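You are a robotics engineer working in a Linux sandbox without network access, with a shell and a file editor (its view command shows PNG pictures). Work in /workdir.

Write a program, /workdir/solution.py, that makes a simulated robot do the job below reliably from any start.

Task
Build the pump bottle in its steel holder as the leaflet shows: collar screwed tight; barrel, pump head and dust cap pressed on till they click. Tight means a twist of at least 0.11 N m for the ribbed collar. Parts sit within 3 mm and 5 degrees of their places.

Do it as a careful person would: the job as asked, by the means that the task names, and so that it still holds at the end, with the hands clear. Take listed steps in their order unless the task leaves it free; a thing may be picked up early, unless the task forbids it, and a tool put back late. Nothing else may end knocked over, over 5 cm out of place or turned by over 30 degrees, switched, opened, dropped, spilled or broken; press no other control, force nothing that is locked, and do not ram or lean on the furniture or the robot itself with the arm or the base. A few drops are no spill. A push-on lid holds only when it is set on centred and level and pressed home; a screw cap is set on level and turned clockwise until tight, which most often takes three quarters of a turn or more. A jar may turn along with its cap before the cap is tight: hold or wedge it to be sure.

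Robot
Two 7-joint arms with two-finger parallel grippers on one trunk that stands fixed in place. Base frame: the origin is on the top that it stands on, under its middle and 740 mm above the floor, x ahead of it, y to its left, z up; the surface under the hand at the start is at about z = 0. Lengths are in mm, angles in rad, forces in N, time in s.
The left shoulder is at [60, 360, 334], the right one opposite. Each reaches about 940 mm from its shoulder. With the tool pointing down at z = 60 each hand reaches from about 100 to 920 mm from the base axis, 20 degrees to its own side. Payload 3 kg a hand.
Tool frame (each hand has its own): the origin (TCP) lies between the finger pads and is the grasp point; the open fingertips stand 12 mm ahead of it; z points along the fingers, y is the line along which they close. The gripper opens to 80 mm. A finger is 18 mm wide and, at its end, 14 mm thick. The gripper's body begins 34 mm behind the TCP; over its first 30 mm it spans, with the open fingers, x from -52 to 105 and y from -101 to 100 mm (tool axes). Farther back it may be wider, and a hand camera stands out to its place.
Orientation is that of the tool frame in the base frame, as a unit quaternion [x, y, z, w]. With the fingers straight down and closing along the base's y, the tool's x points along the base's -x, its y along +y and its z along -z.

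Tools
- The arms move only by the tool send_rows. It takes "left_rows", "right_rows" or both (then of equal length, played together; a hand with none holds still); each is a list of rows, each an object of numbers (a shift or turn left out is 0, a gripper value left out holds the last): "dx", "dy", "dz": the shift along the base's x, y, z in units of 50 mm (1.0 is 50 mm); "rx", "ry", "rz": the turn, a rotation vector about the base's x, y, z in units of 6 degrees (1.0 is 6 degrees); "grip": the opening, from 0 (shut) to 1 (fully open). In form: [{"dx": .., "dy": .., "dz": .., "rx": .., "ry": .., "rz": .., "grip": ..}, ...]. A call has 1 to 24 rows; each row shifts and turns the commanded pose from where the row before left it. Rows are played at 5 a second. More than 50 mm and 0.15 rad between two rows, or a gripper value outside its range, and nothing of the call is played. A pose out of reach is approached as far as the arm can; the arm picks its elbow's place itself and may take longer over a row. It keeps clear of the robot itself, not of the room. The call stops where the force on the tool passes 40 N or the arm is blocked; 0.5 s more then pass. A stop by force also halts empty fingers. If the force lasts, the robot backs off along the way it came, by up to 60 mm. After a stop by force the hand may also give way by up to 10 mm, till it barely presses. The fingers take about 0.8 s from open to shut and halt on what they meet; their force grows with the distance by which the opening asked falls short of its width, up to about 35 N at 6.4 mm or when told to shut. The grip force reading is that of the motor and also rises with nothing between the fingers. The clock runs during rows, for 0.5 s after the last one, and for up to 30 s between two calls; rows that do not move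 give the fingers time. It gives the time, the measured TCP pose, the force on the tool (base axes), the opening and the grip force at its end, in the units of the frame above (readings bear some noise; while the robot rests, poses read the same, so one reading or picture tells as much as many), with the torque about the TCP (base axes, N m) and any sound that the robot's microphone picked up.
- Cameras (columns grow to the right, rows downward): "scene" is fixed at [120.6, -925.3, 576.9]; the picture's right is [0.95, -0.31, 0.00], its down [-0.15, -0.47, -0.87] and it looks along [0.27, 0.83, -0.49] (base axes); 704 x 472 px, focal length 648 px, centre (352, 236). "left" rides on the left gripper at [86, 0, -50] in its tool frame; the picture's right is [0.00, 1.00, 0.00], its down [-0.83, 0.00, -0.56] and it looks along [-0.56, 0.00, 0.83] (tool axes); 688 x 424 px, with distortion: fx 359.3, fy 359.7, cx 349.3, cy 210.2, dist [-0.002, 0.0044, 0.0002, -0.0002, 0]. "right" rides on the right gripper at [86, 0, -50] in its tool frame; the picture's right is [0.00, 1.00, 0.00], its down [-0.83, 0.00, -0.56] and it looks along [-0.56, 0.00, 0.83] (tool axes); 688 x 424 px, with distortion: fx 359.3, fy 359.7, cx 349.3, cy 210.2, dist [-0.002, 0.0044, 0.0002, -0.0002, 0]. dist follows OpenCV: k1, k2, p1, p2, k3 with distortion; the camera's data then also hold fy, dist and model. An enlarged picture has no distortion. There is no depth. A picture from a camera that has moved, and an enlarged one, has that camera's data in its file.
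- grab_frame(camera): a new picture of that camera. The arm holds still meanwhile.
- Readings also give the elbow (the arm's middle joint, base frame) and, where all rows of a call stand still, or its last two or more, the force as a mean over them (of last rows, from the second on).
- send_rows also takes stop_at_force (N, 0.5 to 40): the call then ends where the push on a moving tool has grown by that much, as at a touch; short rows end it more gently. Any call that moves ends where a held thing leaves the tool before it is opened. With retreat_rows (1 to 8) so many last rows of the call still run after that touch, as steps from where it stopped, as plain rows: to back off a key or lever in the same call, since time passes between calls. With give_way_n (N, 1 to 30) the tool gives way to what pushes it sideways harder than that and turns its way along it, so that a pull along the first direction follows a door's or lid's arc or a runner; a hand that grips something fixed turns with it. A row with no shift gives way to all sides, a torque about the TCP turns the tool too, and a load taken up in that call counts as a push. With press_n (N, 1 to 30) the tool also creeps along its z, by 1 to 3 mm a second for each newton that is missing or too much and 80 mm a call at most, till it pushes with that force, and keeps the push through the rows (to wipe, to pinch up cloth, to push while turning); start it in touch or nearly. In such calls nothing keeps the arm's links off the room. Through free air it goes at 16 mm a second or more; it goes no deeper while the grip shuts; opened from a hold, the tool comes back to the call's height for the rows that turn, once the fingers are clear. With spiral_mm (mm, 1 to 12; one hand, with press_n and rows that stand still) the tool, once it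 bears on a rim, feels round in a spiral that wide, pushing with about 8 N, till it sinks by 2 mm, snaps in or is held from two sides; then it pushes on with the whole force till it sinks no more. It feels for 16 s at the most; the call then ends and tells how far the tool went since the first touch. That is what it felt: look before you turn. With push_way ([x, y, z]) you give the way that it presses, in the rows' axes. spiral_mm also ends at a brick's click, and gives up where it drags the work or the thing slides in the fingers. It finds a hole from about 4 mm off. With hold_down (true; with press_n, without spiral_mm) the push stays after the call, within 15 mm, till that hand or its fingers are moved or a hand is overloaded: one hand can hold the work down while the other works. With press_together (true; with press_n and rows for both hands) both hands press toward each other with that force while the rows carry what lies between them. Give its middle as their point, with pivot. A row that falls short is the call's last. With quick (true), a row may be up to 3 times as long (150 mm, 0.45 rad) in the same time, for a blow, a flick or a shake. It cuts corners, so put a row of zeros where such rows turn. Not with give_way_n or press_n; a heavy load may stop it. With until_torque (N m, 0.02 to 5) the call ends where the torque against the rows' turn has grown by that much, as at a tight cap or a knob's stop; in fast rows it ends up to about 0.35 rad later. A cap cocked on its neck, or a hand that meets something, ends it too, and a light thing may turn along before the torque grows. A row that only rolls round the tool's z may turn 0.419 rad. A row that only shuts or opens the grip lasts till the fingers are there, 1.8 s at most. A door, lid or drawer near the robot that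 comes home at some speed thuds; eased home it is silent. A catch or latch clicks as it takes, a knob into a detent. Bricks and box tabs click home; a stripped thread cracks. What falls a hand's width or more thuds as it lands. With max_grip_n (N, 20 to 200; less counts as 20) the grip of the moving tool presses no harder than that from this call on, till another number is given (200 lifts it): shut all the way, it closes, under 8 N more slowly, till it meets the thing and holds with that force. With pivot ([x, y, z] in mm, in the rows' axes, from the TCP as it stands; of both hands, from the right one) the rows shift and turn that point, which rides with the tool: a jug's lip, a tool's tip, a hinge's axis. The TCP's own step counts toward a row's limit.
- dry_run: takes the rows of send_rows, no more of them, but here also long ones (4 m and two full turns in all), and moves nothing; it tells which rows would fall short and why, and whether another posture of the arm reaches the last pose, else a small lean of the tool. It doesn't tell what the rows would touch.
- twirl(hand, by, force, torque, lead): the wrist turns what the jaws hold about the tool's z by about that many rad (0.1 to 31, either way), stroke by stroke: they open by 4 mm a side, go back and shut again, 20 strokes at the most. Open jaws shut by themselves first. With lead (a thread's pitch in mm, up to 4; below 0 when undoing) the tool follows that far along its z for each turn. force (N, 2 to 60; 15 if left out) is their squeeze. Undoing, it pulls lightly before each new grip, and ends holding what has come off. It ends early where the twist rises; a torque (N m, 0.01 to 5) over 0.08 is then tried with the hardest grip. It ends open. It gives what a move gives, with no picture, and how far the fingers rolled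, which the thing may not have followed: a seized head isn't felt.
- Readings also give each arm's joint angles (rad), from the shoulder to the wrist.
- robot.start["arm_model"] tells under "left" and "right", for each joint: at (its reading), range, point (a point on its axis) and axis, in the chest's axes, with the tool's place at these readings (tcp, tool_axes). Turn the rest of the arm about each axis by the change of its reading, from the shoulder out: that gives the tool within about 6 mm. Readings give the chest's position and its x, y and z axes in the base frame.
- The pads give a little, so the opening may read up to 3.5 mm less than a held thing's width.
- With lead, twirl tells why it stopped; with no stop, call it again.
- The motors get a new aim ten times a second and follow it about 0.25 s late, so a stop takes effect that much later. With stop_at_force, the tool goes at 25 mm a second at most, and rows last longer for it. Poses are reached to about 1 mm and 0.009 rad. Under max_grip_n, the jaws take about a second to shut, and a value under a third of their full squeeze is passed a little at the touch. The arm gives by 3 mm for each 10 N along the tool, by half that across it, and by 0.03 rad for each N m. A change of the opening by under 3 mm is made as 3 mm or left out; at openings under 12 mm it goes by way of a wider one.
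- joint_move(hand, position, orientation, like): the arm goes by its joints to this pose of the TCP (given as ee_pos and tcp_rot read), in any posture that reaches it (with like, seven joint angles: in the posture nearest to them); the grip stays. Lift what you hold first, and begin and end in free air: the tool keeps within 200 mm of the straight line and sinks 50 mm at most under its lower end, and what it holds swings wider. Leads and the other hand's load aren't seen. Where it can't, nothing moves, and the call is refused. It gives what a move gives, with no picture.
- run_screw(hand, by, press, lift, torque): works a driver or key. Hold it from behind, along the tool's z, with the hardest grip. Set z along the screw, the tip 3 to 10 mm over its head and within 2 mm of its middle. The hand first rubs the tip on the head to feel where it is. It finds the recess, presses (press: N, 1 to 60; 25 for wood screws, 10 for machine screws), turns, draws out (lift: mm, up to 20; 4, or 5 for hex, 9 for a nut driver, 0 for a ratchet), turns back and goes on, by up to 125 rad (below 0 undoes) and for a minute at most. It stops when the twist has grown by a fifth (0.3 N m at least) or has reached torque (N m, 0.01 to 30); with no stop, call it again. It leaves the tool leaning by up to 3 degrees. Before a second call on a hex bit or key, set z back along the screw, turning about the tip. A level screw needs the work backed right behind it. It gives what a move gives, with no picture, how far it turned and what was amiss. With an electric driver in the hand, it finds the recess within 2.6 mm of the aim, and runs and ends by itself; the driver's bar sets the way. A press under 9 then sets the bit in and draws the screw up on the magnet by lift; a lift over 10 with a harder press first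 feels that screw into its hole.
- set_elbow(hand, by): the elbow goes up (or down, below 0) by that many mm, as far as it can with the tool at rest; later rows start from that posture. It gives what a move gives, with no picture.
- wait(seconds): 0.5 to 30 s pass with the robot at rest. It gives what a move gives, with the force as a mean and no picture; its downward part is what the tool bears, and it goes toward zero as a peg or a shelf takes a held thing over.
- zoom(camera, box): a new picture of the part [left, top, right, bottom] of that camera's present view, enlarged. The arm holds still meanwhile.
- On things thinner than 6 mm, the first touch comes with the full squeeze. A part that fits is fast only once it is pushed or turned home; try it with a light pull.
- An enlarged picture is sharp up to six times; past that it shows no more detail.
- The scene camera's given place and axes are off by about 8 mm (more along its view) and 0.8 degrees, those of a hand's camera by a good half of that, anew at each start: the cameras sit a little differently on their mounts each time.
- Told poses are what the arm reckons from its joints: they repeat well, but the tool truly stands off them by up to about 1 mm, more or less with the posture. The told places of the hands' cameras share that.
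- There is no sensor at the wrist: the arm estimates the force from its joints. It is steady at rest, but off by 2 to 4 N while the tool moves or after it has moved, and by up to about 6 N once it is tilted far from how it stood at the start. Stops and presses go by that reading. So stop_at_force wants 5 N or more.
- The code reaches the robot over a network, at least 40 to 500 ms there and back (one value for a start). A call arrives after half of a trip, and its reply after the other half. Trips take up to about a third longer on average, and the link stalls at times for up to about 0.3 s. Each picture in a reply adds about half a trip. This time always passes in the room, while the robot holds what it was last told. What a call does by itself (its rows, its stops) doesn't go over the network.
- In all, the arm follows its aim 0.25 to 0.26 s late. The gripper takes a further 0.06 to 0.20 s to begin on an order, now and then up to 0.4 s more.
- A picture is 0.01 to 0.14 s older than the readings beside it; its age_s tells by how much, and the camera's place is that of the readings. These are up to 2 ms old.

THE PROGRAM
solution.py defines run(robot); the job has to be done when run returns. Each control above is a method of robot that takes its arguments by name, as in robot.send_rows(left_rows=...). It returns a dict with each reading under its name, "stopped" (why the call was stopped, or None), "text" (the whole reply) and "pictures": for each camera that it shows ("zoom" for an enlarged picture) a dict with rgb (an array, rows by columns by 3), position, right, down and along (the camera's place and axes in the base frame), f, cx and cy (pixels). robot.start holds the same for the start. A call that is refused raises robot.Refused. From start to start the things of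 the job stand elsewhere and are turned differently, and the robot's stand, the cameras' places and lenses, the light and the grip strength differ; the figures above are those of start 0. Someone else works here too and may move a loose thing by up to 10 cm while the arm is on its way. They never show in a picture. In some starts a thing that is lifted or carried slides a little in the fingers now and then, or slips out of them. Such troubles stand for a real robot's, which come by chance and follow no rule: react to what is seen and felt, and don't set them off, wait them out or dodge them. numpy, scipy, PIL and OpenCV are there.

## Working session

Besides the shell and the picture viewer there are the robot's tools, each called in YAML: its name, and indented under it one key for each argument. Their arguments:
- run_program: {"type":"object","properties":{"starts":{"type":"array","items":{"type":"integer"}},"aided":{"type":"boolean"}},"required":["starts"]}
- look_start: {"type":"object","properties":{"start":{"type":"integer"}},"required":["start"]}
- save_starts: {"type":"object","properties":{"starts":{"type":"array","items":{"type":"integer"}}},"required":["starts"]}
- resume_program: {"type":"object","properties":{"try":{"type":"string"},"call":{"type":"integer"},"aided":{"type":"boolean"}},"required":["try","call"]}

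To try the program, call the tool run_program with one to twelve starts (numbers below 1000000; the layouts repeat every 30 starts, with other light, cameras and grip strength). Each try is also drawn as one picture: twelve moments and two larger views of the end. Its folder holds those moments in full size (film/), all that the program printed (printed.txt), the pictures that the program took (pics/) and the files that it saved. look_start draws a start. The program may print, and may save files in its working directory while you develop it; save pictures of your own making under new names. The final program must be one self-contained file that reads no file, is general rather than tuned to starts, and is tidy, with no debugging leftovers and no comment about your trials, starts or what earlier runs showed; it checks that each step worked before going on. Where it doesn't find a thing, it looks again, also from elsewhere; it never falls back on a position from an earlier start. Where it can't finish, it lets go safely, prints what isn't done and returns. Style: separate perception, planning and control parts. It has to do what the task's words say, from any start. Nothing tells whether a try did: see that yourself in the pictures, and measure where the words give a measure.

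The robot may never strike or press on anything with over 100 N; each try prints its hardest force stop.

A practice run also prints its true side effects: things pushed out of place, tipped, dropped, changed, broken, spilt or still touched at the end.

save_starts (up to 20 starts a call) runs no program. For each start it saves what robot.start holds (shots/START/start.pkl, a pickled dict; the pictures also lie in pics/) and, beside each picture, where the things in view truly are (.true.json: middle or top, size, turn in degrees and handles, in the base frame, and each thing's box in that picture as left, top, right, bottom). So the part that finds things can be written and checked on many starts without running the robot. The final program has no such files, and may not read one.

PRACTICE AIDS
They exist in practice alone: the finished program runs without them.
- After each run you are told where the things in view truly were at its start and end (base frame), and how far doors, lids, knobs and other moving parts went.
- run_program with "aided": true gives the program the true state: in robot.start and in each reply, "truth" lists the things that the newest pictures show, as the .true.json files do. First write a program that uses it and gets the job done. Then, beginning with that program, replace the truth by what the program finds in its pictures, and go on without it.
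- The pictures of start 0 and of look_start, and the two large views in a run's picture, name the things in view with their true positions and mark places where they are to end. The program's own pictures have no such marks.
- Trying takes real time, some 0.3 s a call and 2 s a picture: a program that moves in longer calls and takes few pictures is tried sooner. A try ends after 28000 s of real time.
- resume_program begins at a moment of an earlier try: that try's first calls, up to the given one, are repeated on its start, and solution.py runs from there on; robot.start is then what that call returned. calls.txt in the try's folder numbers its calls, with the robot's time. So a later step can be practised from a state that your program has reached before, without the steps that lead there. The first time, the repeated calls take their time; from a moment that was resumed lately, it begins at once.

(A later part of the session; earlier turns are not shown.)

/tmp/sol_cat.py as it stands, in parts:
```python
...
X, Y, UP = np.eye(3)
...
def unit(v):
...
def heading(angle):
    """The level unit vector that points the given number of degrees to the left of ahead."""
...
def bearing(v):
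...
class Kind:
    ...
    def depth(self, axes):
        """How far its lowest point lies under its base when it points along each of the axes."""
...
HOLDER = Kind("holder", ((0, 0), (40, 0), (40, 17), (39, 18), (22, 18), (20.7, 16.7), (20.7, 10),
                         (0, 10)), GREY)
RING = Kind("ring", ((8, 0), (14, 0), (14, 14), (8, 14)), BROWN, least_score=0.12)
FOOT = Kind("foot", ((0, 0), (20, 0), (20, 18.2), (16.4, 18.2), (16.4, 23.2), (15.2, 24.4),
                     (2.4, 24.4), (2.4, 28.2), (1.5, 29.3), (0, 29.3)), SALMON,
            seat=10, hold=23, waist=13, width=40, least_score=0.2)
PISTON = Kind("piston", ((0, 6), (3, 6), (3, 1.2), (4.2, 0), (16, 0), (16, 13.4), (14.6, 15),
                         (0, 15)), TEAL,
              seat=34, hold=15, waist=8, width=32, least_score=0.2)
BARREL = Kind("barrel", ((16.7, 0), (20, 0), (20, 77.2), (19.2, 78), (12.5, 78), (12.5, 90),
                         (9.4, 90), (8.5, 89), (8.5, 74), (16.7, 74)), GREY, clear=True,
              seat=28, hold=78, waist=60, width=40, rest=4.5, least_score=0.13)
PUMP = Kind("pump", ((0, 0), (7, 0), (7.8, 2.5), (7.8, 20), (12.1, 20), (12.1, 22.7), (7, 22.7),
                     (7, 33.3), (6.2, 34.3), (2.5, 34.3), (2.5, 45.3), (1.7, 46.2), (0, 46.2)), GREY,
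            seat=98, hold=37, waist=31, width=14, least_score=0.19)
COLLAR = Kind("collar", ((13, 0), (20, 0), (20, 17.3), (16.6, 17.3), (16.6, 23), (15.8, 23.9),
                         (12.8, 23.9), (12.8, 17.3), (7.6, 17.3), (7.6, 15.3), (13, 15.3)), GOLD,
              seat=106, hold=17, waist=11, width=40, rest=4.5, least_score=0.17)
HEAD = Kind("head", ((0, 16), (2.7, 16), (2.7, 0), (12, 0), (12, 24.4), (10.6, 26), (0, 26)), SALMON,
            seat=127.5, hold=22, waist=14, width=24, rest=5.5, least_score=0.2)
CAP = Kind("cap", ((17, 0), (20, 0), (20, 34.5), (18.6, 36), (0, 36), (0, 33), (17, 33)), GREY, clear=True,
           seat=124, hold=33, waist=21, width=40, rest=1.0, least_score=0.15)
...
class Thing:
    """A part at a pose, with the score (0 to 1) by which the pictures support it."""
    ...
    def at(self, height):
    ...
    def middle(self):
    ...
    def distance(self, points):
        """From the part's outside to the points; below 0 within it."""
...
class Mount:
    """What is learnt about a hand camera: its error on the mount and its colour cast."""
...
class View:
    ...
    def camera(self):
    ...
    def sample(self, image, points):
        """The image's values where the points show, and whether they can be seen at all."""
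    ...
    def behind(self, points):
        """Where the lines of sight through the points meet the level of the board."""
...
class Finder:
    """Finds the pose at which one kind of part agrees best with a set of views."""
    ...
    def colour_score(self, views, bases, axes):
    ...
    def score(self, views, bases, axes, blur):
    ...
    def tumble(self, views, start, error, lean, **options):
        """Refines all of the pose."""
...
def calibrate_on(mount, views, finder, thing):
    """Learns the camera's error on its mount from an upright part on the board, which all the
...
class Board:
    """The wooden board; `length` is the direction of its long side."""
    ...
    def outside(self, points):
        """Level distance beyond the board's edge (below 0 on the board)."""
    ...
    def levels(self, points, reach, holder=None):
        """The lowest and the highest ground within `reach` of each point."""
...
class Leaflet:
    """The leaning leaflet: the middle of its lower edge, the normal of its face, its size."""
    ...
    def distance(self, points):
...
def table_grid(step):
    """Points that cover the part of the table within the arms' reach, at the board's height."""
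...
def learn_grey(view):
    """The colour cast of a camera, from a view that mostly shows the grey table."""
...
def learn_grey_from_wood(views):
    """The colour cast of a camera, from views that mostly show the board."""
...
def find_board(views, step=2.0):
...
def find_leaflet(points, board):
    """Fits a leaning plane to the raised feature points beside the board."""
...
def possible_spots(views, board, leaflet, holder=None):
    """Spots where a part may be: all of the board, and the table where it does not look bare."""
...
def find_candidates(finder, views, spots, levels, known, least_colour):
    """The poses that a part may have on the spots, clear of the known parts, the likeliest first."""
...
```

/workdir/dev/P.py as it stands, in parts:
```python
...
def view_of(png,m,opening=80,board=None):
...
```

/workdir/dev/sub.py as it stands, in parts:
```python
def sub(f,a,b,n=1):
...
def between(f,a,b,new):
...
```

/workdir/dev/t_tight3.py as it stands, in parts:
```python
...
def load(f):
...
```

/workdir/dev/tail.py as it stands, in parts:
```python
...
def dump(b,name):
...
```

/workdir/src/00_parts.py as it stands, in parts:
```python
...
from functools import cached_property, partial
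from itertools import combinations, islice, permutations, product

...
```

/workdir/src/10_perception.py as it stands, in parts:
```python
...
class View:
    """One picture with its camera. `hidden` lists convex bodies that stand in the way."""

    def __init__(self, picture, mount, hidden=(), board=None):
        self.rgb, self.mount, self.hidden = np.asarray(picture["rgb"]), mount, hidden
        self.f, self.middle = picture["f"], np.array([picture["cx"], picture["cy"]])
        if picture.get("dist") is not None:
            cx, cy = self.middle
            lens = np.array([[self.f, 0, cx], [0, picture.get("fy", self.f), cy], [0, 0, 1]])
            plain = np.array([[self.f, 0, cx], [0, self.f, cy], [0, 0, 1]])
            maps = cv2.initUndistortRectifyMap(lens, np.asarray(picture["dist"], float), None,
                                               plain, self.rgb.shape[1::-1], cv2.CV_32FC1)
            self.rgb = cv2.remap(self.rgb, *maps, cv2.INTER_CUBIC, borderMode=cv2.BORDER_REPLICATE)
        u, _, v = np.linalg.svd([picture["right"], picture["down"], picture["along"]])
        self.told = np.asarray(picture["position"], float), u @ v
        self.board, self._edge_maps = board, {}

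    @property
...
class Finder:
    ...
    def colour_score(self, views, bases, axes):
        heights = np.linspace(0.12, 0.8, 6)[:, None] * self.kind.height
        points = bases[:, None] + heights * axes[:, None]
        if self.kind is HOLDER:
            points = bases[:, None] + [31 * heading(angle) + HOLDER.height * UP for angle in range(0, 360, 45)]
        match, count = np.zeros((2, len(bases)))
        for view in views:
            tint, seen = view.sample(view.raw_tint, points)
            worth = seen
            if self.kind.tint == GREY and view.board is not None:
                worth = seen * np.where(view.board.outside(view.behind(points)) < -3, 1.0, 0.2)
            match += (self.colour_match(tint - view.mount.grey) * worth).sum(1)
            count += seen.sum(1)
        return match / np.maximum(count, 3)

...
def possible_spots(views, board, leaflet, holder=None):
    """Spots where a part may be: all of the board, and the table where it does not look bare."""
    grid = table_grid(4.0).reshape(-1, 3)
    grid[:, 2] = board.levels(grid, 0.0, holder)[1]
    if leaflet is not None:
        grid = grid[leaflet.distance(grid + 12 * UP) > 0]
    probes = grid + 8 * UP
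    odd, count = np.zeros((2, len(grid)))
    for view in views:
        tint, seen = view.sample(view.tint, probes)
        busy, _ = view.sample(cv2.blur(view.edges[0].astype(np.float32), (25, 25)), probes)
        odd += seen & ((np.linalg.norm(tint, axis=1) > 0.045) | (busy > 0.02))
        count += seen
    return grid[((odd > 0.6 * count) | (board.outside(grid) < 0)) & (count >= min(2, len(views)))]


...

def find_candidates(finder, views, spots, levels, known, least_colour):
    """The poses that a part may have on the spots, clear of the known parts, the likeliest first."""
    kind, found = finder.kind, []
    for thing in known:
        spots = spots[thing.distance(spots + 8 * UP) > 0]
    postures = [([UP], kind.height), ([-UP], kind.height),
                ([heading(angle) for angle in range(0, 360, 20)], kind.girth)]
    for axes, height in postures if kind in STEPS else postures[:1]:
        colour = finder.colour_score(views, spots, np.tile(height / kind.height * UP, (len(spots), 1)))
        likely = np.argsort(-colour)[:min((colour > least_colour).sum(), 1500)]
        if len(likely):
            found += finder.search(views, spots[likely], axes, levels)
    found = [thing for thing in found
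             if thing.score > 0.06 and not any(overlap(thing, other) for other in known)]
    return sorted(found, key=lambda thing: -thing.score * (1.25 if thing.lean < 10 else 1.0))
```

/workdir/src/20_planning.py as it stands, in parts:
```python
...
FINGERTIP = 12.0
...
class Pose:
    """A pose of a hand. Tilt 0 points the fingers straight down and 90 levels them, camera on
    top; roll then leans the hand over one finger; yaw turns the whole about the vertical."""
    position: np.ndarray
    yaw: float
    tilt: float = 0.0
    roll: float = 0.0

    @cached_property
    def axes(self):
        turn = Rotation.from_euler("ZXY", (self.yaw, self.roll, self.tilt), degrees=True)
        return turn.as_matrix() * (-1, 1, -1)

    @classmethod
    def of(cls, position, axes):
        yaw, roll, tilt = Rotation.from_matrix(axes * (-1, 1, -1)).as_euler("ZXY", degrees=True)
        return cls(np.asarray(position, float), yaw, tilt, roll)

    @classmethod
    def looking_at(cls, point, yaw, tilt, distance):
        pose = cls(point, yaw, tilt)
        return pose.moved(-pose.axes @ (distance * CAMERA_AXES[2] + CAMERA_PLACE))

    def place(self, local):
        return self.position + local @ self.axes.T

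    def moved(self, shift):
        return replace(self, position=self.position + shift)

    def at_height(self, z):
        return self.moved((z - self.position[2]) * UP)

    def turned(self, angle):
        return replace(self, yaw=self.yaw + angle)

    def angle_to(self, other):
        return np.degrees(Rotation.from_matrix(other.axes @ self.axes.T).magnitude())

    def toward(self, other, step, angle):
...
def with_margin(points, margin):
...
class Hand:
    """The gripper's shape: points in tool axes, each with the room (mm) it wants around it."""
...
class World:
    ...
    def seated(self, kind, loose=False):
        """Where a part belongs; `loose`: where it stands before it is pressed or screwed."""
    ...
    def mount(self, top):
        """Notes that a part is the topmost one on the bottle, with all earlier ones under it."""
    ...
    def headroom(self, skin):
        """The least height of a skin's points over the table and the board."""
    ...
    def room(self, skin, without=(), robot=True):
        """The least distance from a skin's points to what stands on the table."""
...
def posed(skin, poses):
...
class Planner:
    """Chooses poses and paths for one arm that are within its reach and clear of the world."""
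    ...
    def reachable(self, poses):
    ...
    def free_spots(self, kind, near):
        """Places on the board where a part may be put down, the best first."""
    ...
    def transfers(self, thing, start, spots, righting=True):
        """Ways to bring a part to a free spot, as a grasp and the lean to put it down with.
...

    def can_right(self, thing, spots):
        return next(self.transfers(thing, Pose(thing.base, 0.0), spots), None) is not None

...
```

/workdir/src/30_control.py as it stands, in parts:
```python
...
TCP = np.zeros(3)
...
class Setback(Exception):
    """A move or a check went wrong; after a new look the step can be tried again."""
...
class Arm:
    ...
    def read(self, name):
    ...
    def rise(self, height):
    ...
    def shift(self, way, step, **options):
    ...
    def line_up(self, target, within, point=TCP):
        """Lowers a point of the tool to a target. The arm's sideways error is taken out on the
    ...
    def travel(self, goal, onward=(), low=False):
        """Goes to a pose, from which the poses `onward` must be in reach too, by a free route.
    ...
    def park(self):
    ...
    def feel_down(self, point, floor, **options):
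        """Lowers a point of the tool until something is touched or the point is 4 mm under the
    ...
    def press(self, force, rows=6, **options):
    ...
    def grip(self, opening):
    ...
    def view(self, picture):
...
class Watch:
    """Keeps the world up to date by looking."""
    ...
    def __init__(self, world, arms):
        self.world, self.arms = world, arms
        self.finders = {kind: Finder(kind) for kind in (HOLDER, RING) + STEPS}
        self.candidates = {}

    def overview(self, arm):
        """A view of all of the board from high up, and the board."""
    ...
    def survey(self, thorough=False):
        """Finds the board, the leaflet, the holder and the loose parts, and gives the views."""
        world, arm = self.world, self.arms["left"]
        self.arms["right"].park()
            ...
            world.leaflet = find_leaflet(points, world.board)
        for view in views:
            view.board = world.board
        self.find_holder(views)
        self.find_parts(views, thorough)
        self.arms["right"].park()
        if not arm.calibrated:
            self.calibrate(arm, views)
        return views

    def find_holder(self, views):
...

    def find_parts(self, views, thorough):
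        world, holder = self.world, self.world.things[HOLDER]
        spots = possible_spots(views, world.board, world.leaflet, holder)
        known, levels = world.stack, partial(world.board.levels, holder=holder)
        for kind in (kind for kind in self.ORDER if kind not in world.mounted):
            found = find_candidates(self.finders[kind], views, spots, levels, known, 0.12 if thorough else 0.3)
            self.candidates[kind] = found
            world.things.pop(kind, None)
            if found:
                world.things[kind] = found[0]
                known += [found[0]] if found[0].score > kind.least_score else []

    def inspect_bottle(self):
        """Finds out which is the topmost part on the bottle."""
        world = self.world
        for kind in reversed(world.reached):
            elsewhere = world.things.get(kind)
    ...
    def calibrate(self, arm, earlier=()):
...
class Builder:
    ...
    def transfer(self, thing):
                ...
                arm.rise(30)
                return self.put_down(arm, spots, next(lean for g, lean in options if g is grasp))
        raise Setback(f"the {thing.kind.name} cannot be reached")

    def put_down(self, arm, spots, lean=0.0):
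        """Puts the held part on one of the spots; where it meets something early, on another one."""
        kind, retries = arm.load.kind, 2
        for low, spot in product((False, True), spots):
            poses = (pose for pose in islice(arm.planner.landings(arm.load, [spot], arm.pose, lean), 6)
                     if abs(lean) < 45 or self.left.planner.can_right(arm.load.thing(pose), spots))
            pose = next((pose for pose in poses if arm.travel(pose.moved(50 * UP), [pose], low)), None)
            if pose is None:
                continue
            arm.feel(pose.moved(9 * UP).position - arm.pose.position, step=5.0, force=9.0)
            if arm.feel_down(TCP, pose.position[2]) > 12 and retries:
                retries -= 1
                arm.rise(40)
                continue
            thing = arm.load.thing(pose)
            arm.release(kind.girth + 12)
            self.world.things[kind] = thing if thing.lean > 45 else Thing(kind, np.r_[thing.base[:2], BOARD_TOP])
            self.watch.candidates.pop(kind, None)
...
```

View /tmp/m.png

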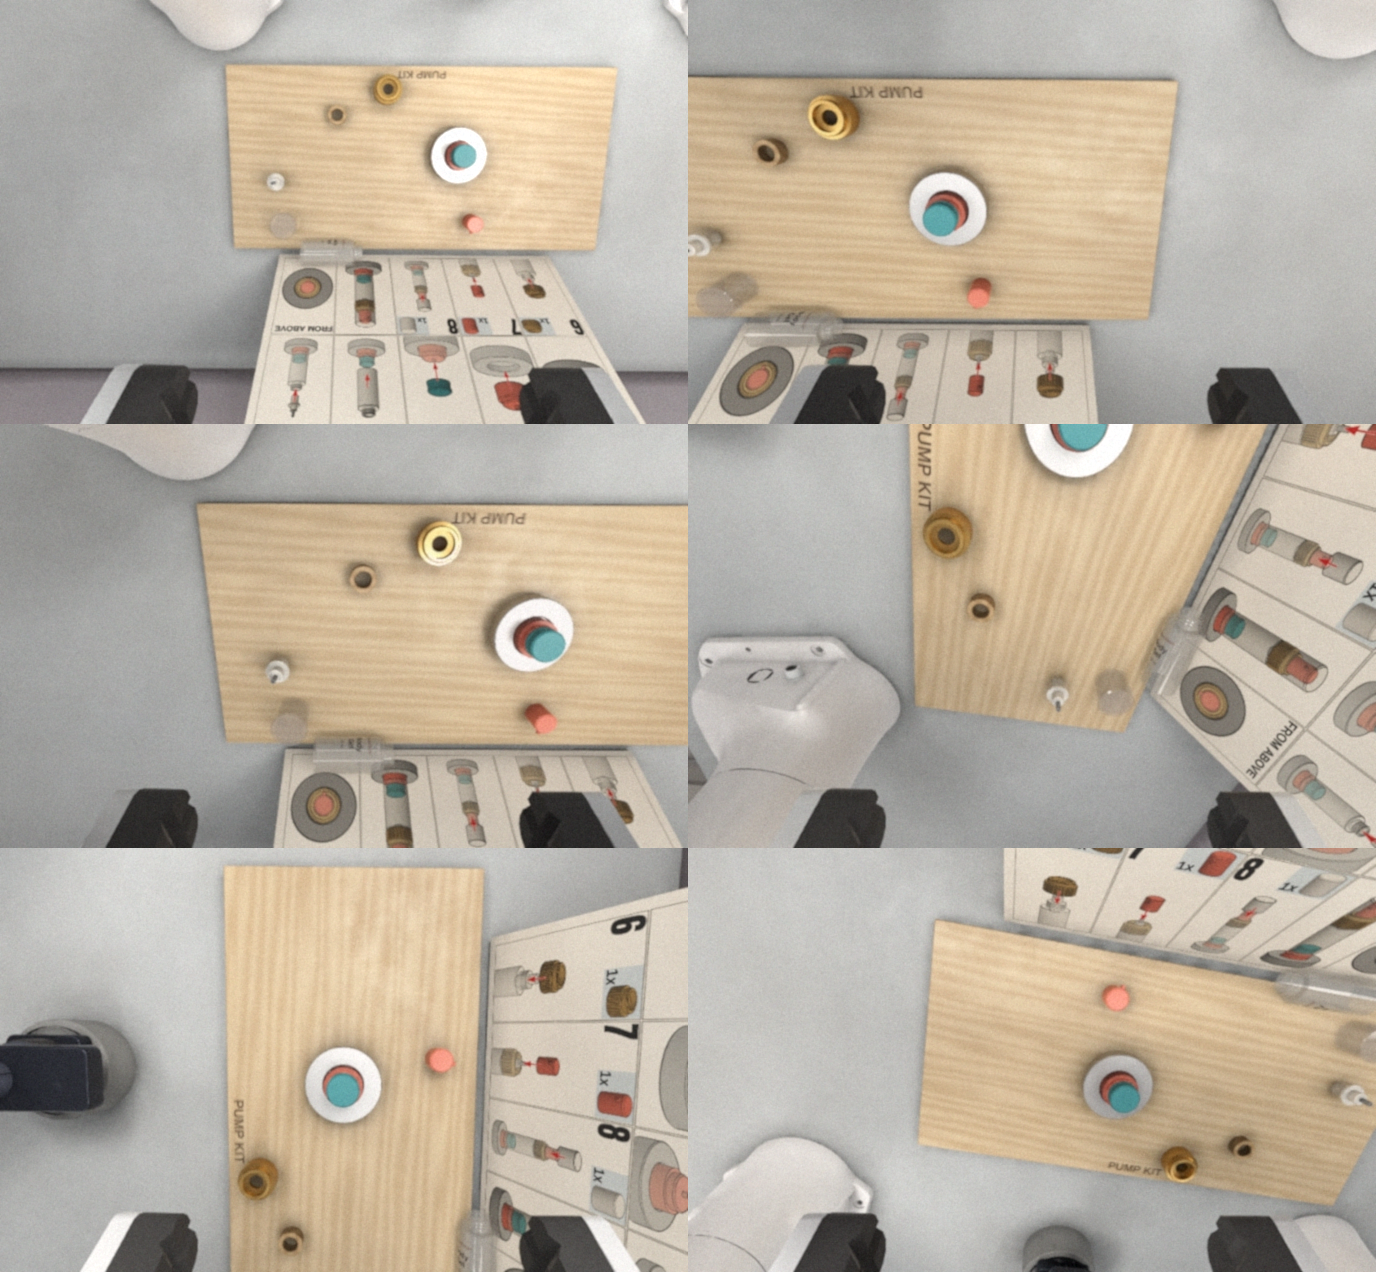

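```bash
cd /workdir/dev; export OMP_NUM_THREADS=1; cat > t_335.py <<'EOF'
from P import *
import os
R='../runs/048_start335/pics/'
n=lambda f:int(f.split('/')[-1].split('_')[0])
if not os.path.exists('/tmp/m335.pkl'):
    m=Mount()
    L=[f for f in sorted(glob.glob(R+'*_left.png'),key=n) if n(f)>0][:7]; Z=sorted(glob.glob(R+'*_zoom.png'),key=n)[:4]
    vs=[view_of(f,m,80) for f in L]; m.grey=learn_grey(vs[0]); pts=calibrate(m,vs); b=find_board(vs); lf=find_leaflet(pts,b)
    for v in vs: v.board=b
    sp=possible_spots(vs,b,lf); h=find_candidates(Finder(HOLDER),vs,sp,b.levels,[],0.2)[0]
    zs=[view_of(f,m,80,b) for f in Z]; m.grey=learn_grey_from_wood(zs)
    h=calibrate_on(m,vs+zs,Finder(HOLDER),Thing(HOLDER,np.r_[h.base[:2],9.])); pickle.dump((vars(m),vars(b),vars(lf),h.base),open('/tmp/m335.pkl','wb'))
a,b,lf,hb=pickle.load(open('/tmp/m335.pkl','rb')); m=Mount(**a); b=Board(**b); lf=Leaflet(**lf); holder=Thing(HOLDER,hb)
def survey(ns): return [view_of(R+'%03d_left.png'%k,m,80,b) for k in ns]
S=[(332,336,339,342,345,348,351),(377,380,383,386,389,392,395),(471,474,485,488,491,494,497),(529,532,535,538,541,544,547)]
if __name__=='__main__':
    print(b,lf,hb)
    F=Finder(BARREL)
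    for ns in S:
        vs=survey(ns)
        t=max((F.tumble(vs,Thing(BARREL,np.array([423,-197,29.])-45*s*Y,s*Y),4,0.1,finest=0.9) for s in (1,-1)),key=lambda t:t.score)
        print('true',t.middle,t.axis,'edge %.2f colour %.2f'%(t.score,F.colour_score(vs,t.base[None],t.axis[None])[0]),'score2.2 %.3f'%F.score(vs,t.base[None],t.axis[None],2.2)[0],'leaflet',lf.distance(t.middle[None]))
        spots=possible_spots(vs,b,lf,holder); print('  nearest spot',np.linalg.norm(spots[:,:2]-t.middle[:2],axis=1).min(),len(spots))
        known=[holder,Thing(FOOT,hb+10*UP),Thing(PISTON,hb+34*UP)]
        for k in Watch.ORDER[2:]:
            t0=time.time(); found=find_candidates(Finder(k),vs,spots,partial(b.levels,holder=holder),known,0.12)
            if k in (BARREL,CAP):
                for f in found[:5]: print('    ',k.name,f.middle,f.axis,round(f.score,3),round(time.time()-t0,1))
            if found and found[0].score>k.least_score: known.append(found[0])
EOF
python t_335.py
```

```text
Board(middle=array([287., -71.,   9.]), length=array([0., 1., 0.]), half=array([278., 134.])) Leaflet(foot=array([430.36, -73.09,   0.  ]), normal=array([-0.87, -0.  ,  0.5 ]), half_width=np.float64(251.52575230894945), height=270.0) [278.03 -15.75   9.  ]
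true [ 424.46 -198.29   28.33] [-0.03  1.    0.  ] edge 0.12 colour 0.20 score2.2 0.079 leaflet [19.73]
  nearest spot 2.3003912340935395 18772
     barrel [ 375.74 -265.32   54.55] [-0.11  0.1   0.99] 0.062 4.4
     barrel [ 376.12 -295.84   36.81] [-0.15 -0.97  0.19] 0.064 4.4
     barrel [ 375.03 -265.72   57.39] [ 0.21 -0.17 -0.96] 0.064 4.4
     cap [ 379.12 -268.94   26.14] [-0.01  0.03  1.  ] 0.228 2.2
     cap [ 379.15 -268.24   25.78] [ 0.01 -0.01 -1.  ] 0.197 2.2
     cap [ 381.64 -272.05   27.81] [0.87 0.5  0.02] 0.117 2.2
     cap [ 381.88 -273.04   27.89] [-0.85 -0.52 -0.02] 0.116 2.2
     cap [ 378.21 -266.99   27.54] [-0.49  0.87 -0.02] 0.116 2.2
true [ 424.67 -198.63   27.75] [-0.02  1.    0.  ] edge 0.11 colour 0.20 score2.2 0.077 leaflet [19.26]
  nearest spot 1.910475798045619 18960
     barrel [ 375.75 -265.62   54.46] [-0.09  0.12  0.99] 0.066 4.2
     barrel [ 380.93 -294.64   29.92] [-0.05 -1.    0.06] 0.062 4.2
     cap [ 378.67 -269.21   26.48] [-0.01  0.05  1.  ] 0.225 2.1
     cap [ 378.88 -268.6    25.92] [-0.   -0.03 -1.  ] 0.196 2.1
     cap [ 381.32 -271.69   27.51] [-0.84 -0.55 -0.  ] 0.131 2.1
     cap [ 382.07 -271.53   27.47] [0.85 0.53 0.01] 0.127 2.1
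     cap [ 377.44 -267.41   27.8 ] [-0.56  0.83 -0.03] 0.116 2.1
true [ 424.34 -198.54   28.84] [-0.03  1.   -0.01] edge 0.12 colour 0.20 score2.2 0.081 leaflet [20.09]
  nearest spot 2.2074657113360794 21594
     barrel [ 376.91 -267.99   54.41] [-0.07  0.05  1.  ] 0.067 4.4
     barrel [ 375.73 -270.69   30.88] [-1.   -0.01 -0.02] 0.077 4.4
     barrel [ 388.35 -271.25   28.99] [1.   0.01 0.02] 0.074 4.4
     barrel [601.73 195.98  24.55] [-0.11  0.99  0.07] 0.071 4.4
     barrel [ 381.28 -281.76   29.24] [-0.03  1.    0.04] 0.064 4.4
     cap [ 379.21 -268.74   26.61] [-0.04  0.04  1.  ] 0.261 2.3
     cap [ 378.69 -268.52   26.03] [ 0.02 -0.01 -1.  ] 0.215 2.3
     cap [ 379.   -266.93   28.1 ] [ 0.06  1.   -0.04] 0.133 2.3
     cap [ 380.99 -268.55   28.32] [-0.23 -0.97  0.06] 0.13 2.3
     cap [ 378.39 -268.53   27.64] [ 0.99 -0.13  0.02] 0.128 2.3
true [ 424.73 -198.17   28.8 ] [-0.02  1.    0.  ] edge 0.11 colour 0.20 score2.2 0.078 leaflet [19.73]
  nearest spot 2.227566298947758 19169
     barrel [ 375.65 -264.72   54.92] [-0.1   0.12  0.99] 0.072 4.3
     barrel [ 375.96 -265.39   54.78] [ 0.2  -0.2  -0.96] 0.065 4.3
     barrel [ 380.56 -294.34   30.15] [-0.05 -1.    0.06] 0.062 4.3
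     cap [ 379.23 -268.99   26.53] [-0.03  0.04  1.  ] 0.24 2.2
     cap [ 379.04 -268.33   26.19] [ 0.   -0.03 -1.  ] 0.202 2.2
     cap [ 381.54 -271.2    27.79] [ 0.85  0.52 -0.01] 0.125 2.2
     cap [ 381.42 -271.69   27.67] [-0.85 -0.53 -0.01] 0.124 2.2
     cap [ 377.57 -267.21   27.65] [-0.55  0.84 -0.02] 0.118 2.2
```

```bash
cd /workdir/dev; export OMP_NUM_THREADS=1; cat > t_335b.py <<'EOF'
from t_335 import *
F=Finder(BARREL); TRUE=np.array([424.5,-198.3,28.5])
for ns in S[:3]:
    vs=survey(ns); spots=possible_spots(vs,b,lf,holder); lev=partial(b.levels,holder=holder)
    known=[holder,Thing(FOOT,hb+10*UP),Thing(PISTON,hb+34*UP)]
    for k in (COLLAR,HEAD,RING,PUMP,CAP):
        f=find_candidates(Finder(k),vs,spots,lev,known,0.3)
        known.append(f[0])
    for t in known: spots=spots[t.distance(spots+8*UP)>0]
    col=F.colour_score(vs,spots,np.tile(40/90*UP,(len(spots),1)))
    near=np.linalg.norm((spots-TRUE)[:,:2],axis=1)<4
    print('colour true',col[near],'n>0.12',(col>0.12).sum(),'n>0.18',(col>0.18).sum(),'n>.05',(col>.05).sum(),'spotz',spots[near][:,2])
    sp=spots[col>0.12]; t0=time.time(); res=[]
    for a in range(0,360,20):
        ax=heading(a); bases=sp+BARREL.depth(ax)*UP-45*ax
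        v=F.score(vs,bases,np.tile(ax,(len(bases),1)),2.2)
        for _ in range(4):
            k=v.argmax(); res.append((v[k],bases[k]+45*ax,a)); v[np.linalg.norm(bases-bases[k],axis=1)<25]=-1
    res.sort(key=lambda r:-r[0]); print(time.time()-t0)
    for r in res[:14]: print('   %.3f'%r[0],r[1],r[2],'leaf %.0f'%lf.distance(r[1][None])[0])
    for a in (80,90,100):
        ax=heading(a); bases=spots[near]+20*UP-45*ax; print(a,F.score(vs,bases,np.tile(ax,(len(bases),1)),2.2).round(3).tolist())
EOF
python t_335b.py; sed -n 44,100p tail.py
```

```text
colour true [0.2 0.2 0.2 0.2] n>0.12 10543 n>0.18 9787 n>.05 11428 spotz [0. 0. 0. 0.]
4.774299383163452
   0.085 [ 406. -264.   29.] 20 leaf 36
   0.078 [ 382. -292.   29.] 280 leaf 57
   0.076 [ 378. -296.   29.] 260 leaf 61
   0.073 [ 666. -364.   20.] 80 leaf 40
   0.070 [ 402. -280.   29.] 340 leaf 40
   0.070 [ 666. -364.   20.] 260 leaf 40
   0.068 [ 406. -264.   29.] 200 leaf 36
   0.066 [278. -36.  47.] 340 leaf 155
   0.065 [ 674. -360.   20.] 240 leaf 36
   0.065 [ 394. -288.   29.] 300 leaf 47
   0.064 [ 362. -288.   29.] 220 leaf 75
   0.063 [ 378. -296.   29.] 80 leaf 61
   0.062 [ 406. -264.   29.] 0 leaf 36
   0.062 [ 322. -304.   29.] 100 leaf 109
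80 [0.053, 0.043, 0.038, 0.03]
90 [0.051, 0.041, 0.057, 0.044]
100 [0.047, 0.04, 0.048, 0.039]
colour true [0.2 0.2 0.2 0.2] n>0.12 10720 n>0.18 9983 n>.05 11594 spotz [0. 0. 0. 0.]
5.056669235229492
   0.084 [ 406. -264.   29.] 20 leaf 36
   0.079 [ 386. -292.   29.] 280 leaf 54
   0.076 [ 666. -364.   20.] 80 leaf 40
   0.076 [ 378. -296.   29.] 260 leaf 61
   0.072 [ 362. -288.   29.] 220 leaf 75
   0.072 [ 666. -364.   20.] 260 leaf 40
   0.068 [ 398. -284.   29.] 320 leaf 43
   0.064 [ 390. -292.   29.] 300 leaf 50
   0.064 [ 406. -264.   29.] 200 leaf 36
   0.063 [ 406. -264.   29.] 0 leaf 36
   0.062 [278. -36.  47.] 340 leaf 155
   0.062 [ 402. -280.   29.] 340 leaf 40
   0.061 [ 326. -304.   29.] 100 leaf 106
   0.061 [ 178. -368.   20.] 180 leaf 230
80 [0.05, 0.038, 0.039, 0.032]
90 [0.051, 0.041, 0.055, 0.043]
100 [0.049, 0.042, 0.046, 0.038]
colour true [0.2 0.2 0.2 0.2] n>0.12 13280 n>0.18 12729 n>.05 14225 spotz [0. 0. 0. 0.]
6.426777362823486
   0.076 [598. 180.  20.] 280 leaf 1
   0.074 [ 382. -296.   29.] 280 leaf 57
   0.074 [ 374. -296.   29.] 260 leaf 64
   0.072 [606. 196.  20.] 100 leaf 17
   0.069 [ 402. -280.   29.] 340 leaf 40
   0.068 [ 406. -264.   29.] 20 leaf 36
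   0.067 [ 398. -284.   29.] 320 leaf 43
   0.066 [618. 196.  20.] 280 leaf 17
   0.064 [ 402. -272.   29.] 0 leaf 40
   0.059 [ 406. -264.   29.] 200 leaf 36
   0.058 [278. -36.  47.] 340 leaf 155
   0.058 [286. -40.  47.] 0 leaf 148
   0.058 [ 418. -212.   29.] 260 leaf 26
   0.057 [258.  -4.  47.] 220 leaf 173
80 [0.045, 0.04, 0.043, 0.037]
90 [0.05, 0.042, 0.059, 0.049]
100 [0.039, 0.034, 0.041, 0.036]
def dump(b,name):
    w=b.world
    pickle.dump(dict(calls=DEV['calls'],board=w.board and vars(w.board),leaflet=w.leaflet and vars(w.leaflet),built=(len(w.mounted),len(w.reached),b.finished),things={k.name:(t.base,t.axis,t.score) for k,t in w.things.items()},mounts={s:(vars(a.mount),a.calibrated) for s,a in b.arms.items()}),open(name,'wb'))
def restore(b,name):
    d=pickle.load(open(name,'rb')); w=b.world; K={k.name:k for k in STEPS+(HOLDER,RING)}; DEV['calls']=d['calls']
    w.board=Board(**d['board']); w.leaflet=Leaflet(**d['leaflet']); w.mounted,w.reached,b.finished=STEPS[:d['built'][0]],STEPS[:d['built'][1]],d['built'][2]; w.things={K[n]:Thing(K[n],*t) for n,t in d['things'].items()}
    for s,(m,c) in d['mounts'].items(): b.arms[s].mount=Mount(**m); b.arms[s].calibrated=c
_install=Builder.install
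def install(self,kind):
    dump(self,'state_%s_%d.pkl'%(kind.name,DEV['calls'])); print('--',kind.name,'call',DEV['calls'],'clock',self.link.readings['clock'],'real %.0f'%(time.time()-DEV['t0']),flush=True); return _install(self,kind)
Builder.install=install
_tighten=Builder.tighten
def tighten(self):
    dump(self,'state_tighten_%d.pkl'%DEV['calls']); return _tighten(self)
Builder.tighten=tighten
_survey=Watch.survey
def survey(self,*a):
    try: return _survey(self,*a)
    finally:
        m=self.arms['left'].mount; print('   survey',m.shift,np.degrees(m.turn),m.grey,' '.join('%s %s l%d s%.2f'%(k.name[:3],t.middle.round().astype(int),t.lean,t.score) for k,t in self.world.things.items()))
Watch.survey=survey
def run(robot):
    DEV['t0']=time.time()
    if RESUME:
        s0=pickle.load(open(RESUME.rsplit('/',1)[0]+'/start.pkl','rb')); robot.start={**s0,**{k:v for k,v in robot.start.items() if k!='pictures'}}
    pickle.dump(robot.start,open('start.pkl','wb'))
    b=Builder(robot); DEV['watch']=b.watch
    if RESUME:
        restore(b,RESUME); ts=b.take_stock; b.take_stock=lambda thorough:setattr(b,'take_stock',ts)
    out=sys.stdout; sys.stdout=open('out.txt','w',1)
    try: b.build()
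    except Exception: traceback.print_exc(file=sys.stdout)
    print('end call',DEV['calls'],'clock',b.link.readings['clock'],'real %.0f think %.0f rss %d'%(time.time()-DEV['t0'],DEV['think'],__import__('resource').getrusage(0).ru_maxrss/1024)); sys.stdout=out
    print(''.join(l for l in open('out.txt') if l.startswith(('Setback','Not done','The bottle is','end call','Traceback')) or 'Error' in l))
```

```bash
cd /workdir/dev; export OMP_NUM_THREADS=1; cat > t_335c.py <<'EOF'
from t_335 import *
import warnings; warnings.simplefilter('ignore')
L=[n(f) for f in sorted(glob.glob(R+'*_left.png'),key=n) if n(f)>0]
first=survey(L[:7]); TRUE=np.array([424.5,-198.3,28.5]); out=[]
def soft(v): return cv2.GaussianBlur(np.log(v.rgb.astype(np.float32)+8),(0,0),2.0)
for ns in S:
    vs=survey(ns); g=table_grid(4.0); sh=g.shape[:2]; g=g.reshape(-1,3); g[:,2]=b.levels(g,0.0)[1]; pr=g+14*UP; ch=[]
    ds=[]
    for v in vs:
        o=min(first,key=lambda o:np.linalg.norm(o.camera[0]-v.camera[0])); d=np.linalg.norm(o.camera[0]-v.camera[0]); ds.append(round(d))
        if d<140:
            (A,sa),(B,sb)=v.sample(soft(v),pr),o.sample(soft(o),pr); s=sa&sb; D=A-B; D-=np.median(D[s],0)
            ch.append(np.where(s,np.linalg.norm(D,axis=1),np.nan))
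    c=np.nan_to_num(np.nanmedian(ch,0)); c[lf.distance(g+12*UP)<0]=0
    near=np.linalg.norm((g-TRUE)[:,:2],axis=1)<8
    print(ds,c[near].round(2),[(t,(c>t).sum()) for t in (.05,.08,.12,.16)])
    out.append(cv2.resize(np.clip(c.reshape(sh)*800,0,255).astype(np.uint8)[::-1,::-1],None,fx=2,fy=2))
cv2.imwrite('/tmp/m.png',np.vstack([np.hstack(out[:2]),np.hstack(out[2:])]))
EOF
python t_335c.py
```

```text
[0, 7, 5, 5, 5, 6, 4] [0.24 0.2  0.35 0.31 0.33 0.3  0.49 0.46 0.44 0.37 0.23 0.22 0.2 ] [(0.05, np.int64(2069)), (0.08, np.int64(1415)), (0.12, np.int64(1050)), (0.16, np.int64(848))]
[1, 7, 5, 6, 5, 6, 4] [0.26 0.22 0.33 0.34 0.33 0.32 0.49 0.45 0.45 0.38 0.24 0.24 0.23] [(0.05, np.int64(2091)), (0.08, np.int64(1421)), (0.12, np.int64(1065)), (0.16, np.int64(860))]
[2, 43, 68, 114, 55, 128, 48] [0.19 0.2  0.35 0.29 0.29 0.34 0.37 0.34 0.33 0.33 0.23 0.19 0.09] [(0.05, np.int64(3699)), (0.08, np.int64(1860)), (0.12, np.int64(1207)), (0.16, np.int64(926))]
[1, 7, 5, 6, 6, 6, 5] [0.22 0.19 0.34 0.31 0.32 0.31 0.44 0.43 0.4  0.35 0.22 0.21 0.2 ] [(0.05, np.int64(2167)), (0.08, np.int64(1441)), (0.12, np.int64(1098)), (0.16, np.int64(856))]
```

View /tmp/m.png

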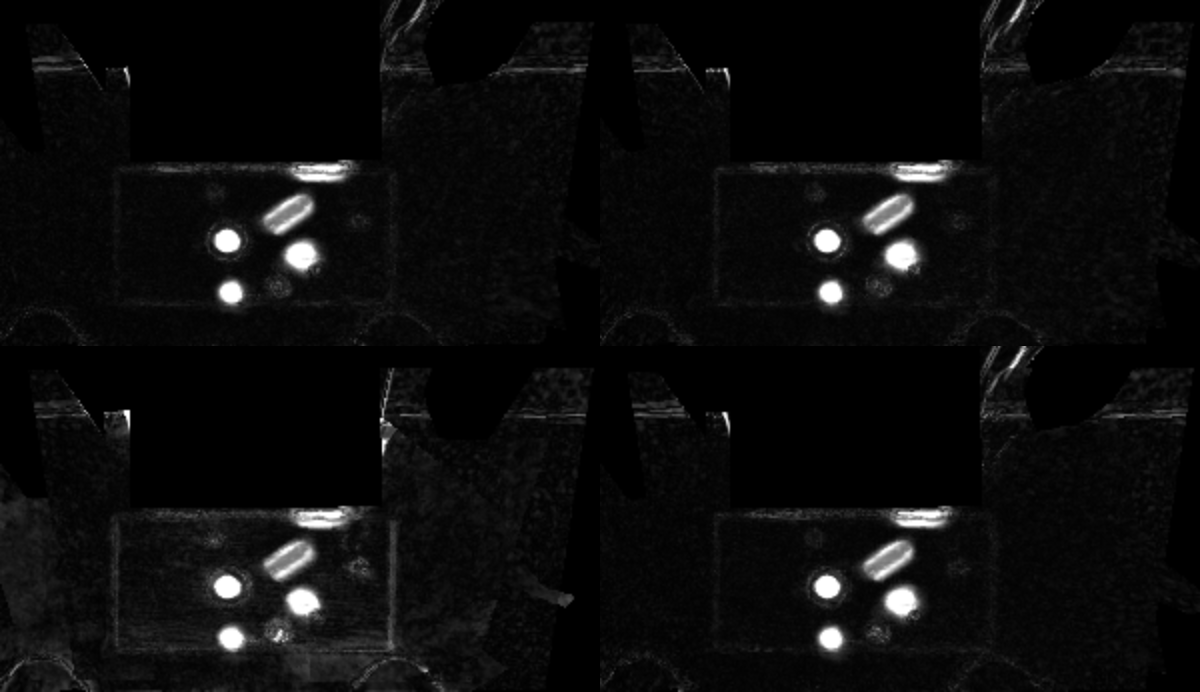

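```bash
cd /workdir && python - <<'EOF'
exec(open('dev/sub.py').read())
# perception
sub('v','''    """One picture with its camera. `hidden` lists convex bodies that stand in the way."""
''','''    """One picture with its camera. `hidden` lists convex bodies that stand in the way, and
    `earlier` may be a view from about the same place before any part was taken up."""
''')
sub('v','''        self.board, self._edge_maps = board, {}
''','''        self.board, self.earlier, self._edge_maps = board, None, {}
''')
sub('v','''    @cached_property
    def edges(self):''','''    @cached_property
    def soft(self):
        return cv2.GaussianBlur(np.log(self.rgb.astype(np.float32) + 8), (0, 0), 2.0)

    def difference(self, points):
        """By how much the points look different than in the earlier view, and whether both show them."""
        (now, seen), (then, seen_then) = (view.sample(view.soft, points) for view in (self, self.earlier))
        return now - then, seen & seen_then

    @cached_property
    def change_of_light(self):
        difference, seen = self.difference(table_grid(12.0))
        return np.median(difference[seen], 0)

    def change(self, points):
        """How sure it is (0 to 1) that something has come or gone at the points."""
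        if self.earlier is None:
            return 0.0
        difference, seen = self.difference(points)
        return seen * np.clip(np.linalg.norm(difference - self.change_of_light, axis=-1) / 0.08 - 0.5, 0, 1)

    @cached_property
    def edges(self):''')
sub('v','''                worth = seen * np.where(view.board.outside(view.behind(points)) < -3, 1.0, 0.2)
''','''                on_wood = view.board.outside(view.behind(points)) < -3
                worth = seen * np.where(on_wood, 1.0, 0.2 + 0.8 * view.change(points))
''')
sub('v','''((np.linalg.norm(tint, axis=1) > 0.045) | (busy > 0.02))''','''((np.linalg.norm(tint, axis=1) > 0.045) | (busy > 0.02) | (view.change(probes) > 0.3))''')
# control
sub('c','''        self.candidates = {}

    def overview''','''        self.candidates, self.first_views = {}, []

    def overview''')
sub('c','''        for view in views:
            view.board = world.board
        self.find_holder(views)
''','''        for view in views:
            view.board = world.board
            view.earlier = min(self.first_views, key=lambda first: np.linalg.norm(first.told[0] - view.told[0]),
                               default=None)
        self.first_views = self.first_views or views
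        self.find_holder(views)
''')
between('c','''    def find_parts(self, views, thorough):''','''    def inspect_bottle''','''    def find_parts(self, views, thorough):
        """Those that are not seen clearly are looked for again, clear of all that are."""
        world, holder = self.world, self.world.things[HOLDER]
        spots = possible_spots(views, world.board, world.leaflet, holder)
        known, levels = world.stack, partial(world.board.levels, holder=holder)
        loose = [kind for kind in self.ORDER if kind not in world.mounted]
        self.candidates = {kind: [] for kind in loose}
        for kind in (kind for kind in loose * 2 if all(thing.kind is not kind for thing in known)):
            found = find_candidates(self.finders[kind], views, spots, levels, known, 0.12 if thorough else 0.3)
            found = self.candidates[kind] = alternate(found, self.candidates[kind])
            world.things.pop(kind, None)
            if found:
                world.things[kind] = found[0]
                known += [found[0]] if found[0].score > kind.least_score else []

''')
sub('v','''def find_candidates(finder''','''def alternate(first, second):
    """Poses from two lists in turn, without those that repeat an earlier one."""
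    merged = []
    for thing in (thing for pair in zip_longest(first, second) for thing in pair if thing is not None):
        if all(np.linalg.norm(thing.middle - other.middle) > 5 or thing.axis @ other.axis < 0.95 for other in merged):
            merged.append(thing)
    return merged


def find_candidates(finder''')
sub('k','import combinations, islice, permutations, product','import combinations, islice, permutations, product, zip_longest')
sub('c','''                return self.put_down(arm, spots, next(lean for g, lean in options if g is grasp))
        raise Setback(f"the {thing.kind.name} cannot be reached")
''','''                return self.put_down(arm, spots, next(lean for g, lean in options if g is grasp))
        if abs(thing.lean - 90) > 25 or not any(self.roll_out(arm, thing) for arm in self.arms.values()):
            raise Setback(f"the {thing.kind.name} cannot be reached")

    def roll_out(self, arm, thing):
        """Rolls a lying part a little way under the shut fingers; tells whether the hand got there."""
        arm.other.park()
        for pose, stroke in arm.planner.rolling_strokes(thing):
            arm.grip(0)
            if arm.travel(pose.moved(45 * UP), [pose, pose.moved(stroke)]):
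                arm.line_up(pose.position + 12 * UP, 0.8)
                if abs(arm.feel_down(TCP, pose.position[2])) > 3.5:
                    raise Setback(f"the {thing.kind.name} is not felt where it was seen")
                arm.shift(stroke, 3.0, press_n=7)
                arm.press(2, rows=4)
                self.world.things[thing.kind] = replace(thing, base=thing.base + stroke / 2)
                arm.rise(50)
                return True
        return False
''')
sub('p','''    def can_right(self''','''    def rolling_strokes(self, thing):
        """Poses that set the shut fingers on a lying part, each with the stroke that rolls it
        toward its more open side."""
        world, (radius, low, high) = self.world, max(thing.kind.drums)

        def openness(way):
            skin = with_margin(thing.skin() + 30 * way, 0)
            return (min(world.room(skin, (thing.kind,)), world.headroom(skin) + 10, 8)
                    - world.board.outside(thing.middle + 30 * way) / 100)

        way = max((side * unit(np.cross(thing.axis, UP)) for side in (1, -1)), key=openness)
        for tilt, turn in product((0, -10, -20, -30), (180, 0)):
            pose = Pose(thing.at((low + high) / 2) - 6 * way, bearing(way) + turn, tilt if turn else -tilt)
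            pose = pose.moved(-(radius + FINGERTIP) * pose.axes[:, 2])
            poses = [pose.moved(shift) for shift in (45 * UP, 0 * UP, 26 * way)]
            if self.reachable(poses).all() and world.room(posed(Hand.skin(0), poses), (thing.kind,)).min() > 4:
                yield pose, 26 * way

    def can_right(self''')
EOF
cd dev; export OMP_NUM_THREADS=1; cat > t_335d.py <<'EOF'
from t_335 import *
from t_tight import world
L=[n(f) for f in sorted(glob.glob(R+'*_left.png'),key=n) if n(f)>0]
first=survey(L[:7])
W,ch=world(5); W.board=b; W.leaflet=lf; W.things={HOLDER:holder}; W.mount(W.seated(FOOT)); W.mount(W.seated(PISTON))
w=Watch(W,{})
for i,ns in enumerate(S):
    vs=survey(ns)
    for v in vs: v.earlier=min(first,key=lambda o:np.linalg.norm(o.told[0]-v.told[0]))
    t0=time.time(); w.find_parts(vs,i==2); print(round(time.time()-t0),vs[3].change_of_light,' '.join('%s %s l%d s%.2f'%(k.name[:3],t.middle.round().astype(int),t.lean,t.score) for k,t in W.things.items()))
    for t in w.candidates[BARREL][:4]: print('    ',t.middle,t.axis,round(t.score,3))
for sh in (0,13,26,39,52,65):
    th=Thing(BARREL,np.array([424.5-sh,-198.3,29])-45*Y,Y); W.things[BARREL]=th
    for h in ch:
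        p=Planner(W,ch[h]); sp=Planner(W,ch['left']).free_spots(BARREL,th.middle)
        print(sh,h,[(round(q.yaw),q.tilt,s.round().tolist()) for q,s in p.rolling_strokes(th)][:3],[len(list(p.transfers(th,Pose(th.base,0.),sp,r))) for r in (True,False)])
EOF
python t_335d.py; grep -n "" ../runs/048_start335/calls.txt | sed -n 318,350p | cut -c1-100
```

```text
21 [-0.03 -0.02 -0.03] hol [278 -16  18] l0 s0.00 foo [278 -16  34] l0 s0.00 pis [278 -16  50] l0 s0.00 hea [377  11  23] l2 s0.42 rin [ 222 -190   17] l1 s0.18 pum [ 317 -279   32] l2 s0.33 cap [ 379 -269   26] l1 s0.23 col [ 187 -119   22] l1 s0.15 bar [ 424 -198   28] l89 s0.10
     [ 424.38 -198.31   28.35] [-0.04  1.    0.01] 0.102
     [ 425.02 -211.43   28.28] [ 0.02 -1.    0.  ] 0.089
     [ 425.42 -224.69   30.19] [-0.05  0.98 -0.21] 0.069
     [ 375.26 -265.43   54.59] [-0.11  0.09  0.99] 0.063
21 [0.02 0.02 0.02] hol [278 -16  18] l0 s0.00 foo [278 -16  34] l0 s0.00 pis [278 -16  50] l0 s0.00 hea [377  11  23] l2 s0.44 rin [ 222 -191   17] l2 s0.19 pum [ 317 -279   32] l1 s0.33 cap [ 379 -269   26] l2 s0.22 col [ 188 -118   21] l170 s0.14 bar [ 425 -198   28] l89 s0.09
     [ 424.56 -198.48   28.22] [-0.02  1.    0.  ] 0.093
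     [ 424.4  -211.58   28.41] [ 0. -1. -0.] 0.09
     [ 433.33 -154.03   24.22] [ 0.29  0.94 -0.16] 0.083
     [ 375.11 -266.     54.48] [-0.11  0.11  0.99] 0.067
18 [0.06 0.06 0.06] hol [278 -16  18] l0 s0.00 foo [278 -16  34] l0 s0.00 pis [278 -16  50] l0 s0.00 hea [378  11  22] l2 s0.45 rin [ 186 -113   18] l9 s0.15 pum [ 317 -279   32] l1 s0.33 bar [621 198  23] l94 s0.17 cap [ 379 -269   27] l3 s0.26 col [ 222 -189   26] l164 s0.09
     [620.8  197.79  22.56] [ 0.11 -0.99 -0.09] 0.167
     [618.09 197.76  24.63] [-0.11  0.99  0.07] 0.111
     [605.64 181.46  25.96] [-0.02 -0.99 -0.14] 0.111
     [ 424.71 -198.73   28.88] [-0.02  1.   -0.02] 0.103
20 [0.03 0.03 0.03] hol [278 -16  18] l0 s0.00 foo [278 -16  34] l0 s0.00 pis [278 -16  50] l0 s0.00 hea [377  11  23] l2 s0.43 rin [ 222 -191   17] l1 s0.19 pum [ 317 -279   32] l2 s0.34 cap [ 379 -269   27] l2 s0.24 col [ 187 -119   22] l1 s0.15 bar [ 425 -198   29] l89 s0.10
     [ 424.69 -198.2    28.74] [-0.03  1.    0.01] 0.097
     [ 424.67 -211.2    28.5 ] [ 0. -1. -0.] 0.088
     [ 375.48 -264.53   54.82] [-0.1   0.12  0.99] 0.072
     [ 424.95 -226.89   32.39] [-0.09  0.99 -0.06] 0.067
0 left [(0, -10, [-26.0, -0.0, -0.0]), (0, -20, [-26.0, -0.0, -0.0]), (-180, 20, [-26.0, -0.0, -0.0])] [0, 0]
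0 right [(0, -10, [-26.0, -0.0, -0.0]), (0, -20, [-26.0, -0.0, -0.0]), (-180, 20, [-26.0, -0.0, -0.0])] [0, 0]
13 left [(0, 0, [-26.0, -0.0, -0.0]), (0, -10, [-26.0, -0.0, -0.0]), (0, -20, [-26.0, -0.0, -0.0])] [0, 0]
13 right [(0, 0, [-26.0, -0.0, -0.0]), (0, -10, [-26.0, -0.0, -0.0]), (0, -20, [-26.0, -0.0, -0.0])] [0, 0]
26 left [(0, 0, [-26.0, -0.0, -0.0]), (0, -10, [-26.0, -0.0, -0.0]), (-180, 10, [-26.0, -0.0, -0.0])] [0, 0]
26 right [(0, 0, [-26.0, -0.0, -0.0]), (0, -10, [-26.0, -0.0, -0.0]), (-180, 10, [-26.0, -0.0, -0.0])] [0, 0]
39 left [(0, 0, [-26.0, -0.0, -0.0]), (0, -10, [-26.0, -0.0, -0.0]), (-180, 10, [-26.0, -0.0, -0.0])] [2, 6]
39 right [(0, 0, [-26.0, -0.0, -0.0]), (0, -10, [-26.0, -0.0, -0.0]), (-180, 10, [-26.0, -0.0, -0.0])] [2, 4]
52 left [(0, 0, [-26.0, -0.0, -0.0]), (-180, 0, [-26.0, -0.0, -0.0]), (0, -10, [-26.0, -0.0, -0.0])] [3, 6]
52 right [(0, 0, [-26.0, -0.0, -0.0]), (-180, 0, [-26.0, -0.0, -0.0]), (0, -10, [-26.0, -0.0, -0.0])] [3, 5]
65 left [(0, 0, [-26.0, -0.0, -0.0]), (-180, 0, [-26.0, -0.0, -0.0]), (0, -10, [-26.0, -0.0, -0.0])] [5, 8]
65 right [(0, 0, [-26.0, -0.0, -0.0]), (-180, 0, [-26.0, -0.0, -0.0]), (0, -10, [-26.0, -0.0, -0.0])] [5, 6]
318:318 457.4 s dry_run
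319:319 459.8 s send_rows
320:320 459.9 s zoom
321:321 461.6 s dry_run
322:322 463.9 s send_rows
323:323 464.0 s zoom
324:324 464.3 s dry_run
325:325 467.5 s send_rows
326:326 467.6 s zoom
327:327 469.3 s dry_run
328:328 470.3 s send_rows
329:329 470.4 s zoom
330:330 470.7 s dry_run
331:331 473.9 s send_rows
332:332 474.1 s zoom
333:333 478.2 s send_rows
334:334 478.3 s dry_run
335:335 479.5 s send_rows
336:336 481.1 s joint_move
337:337 482.7 s joint_move
338:338 482.8 s grab_frame
339:339 483.1 s dry_run
340:340 485.6 s send_rows
341:341 485.8 s grab_frame
342:342 486.0 s dry_run
343:343 488.6 s send_rows
344:344 488.7 s grab_frame
345:345 488.9 s dry_run
346:346 492.0 s send_rows
347:347 492.1 s grab_frame
348:348 492.3 s dry_run
349:349 494.0 s send_rows
350:350 494.1 s grab_frame
```

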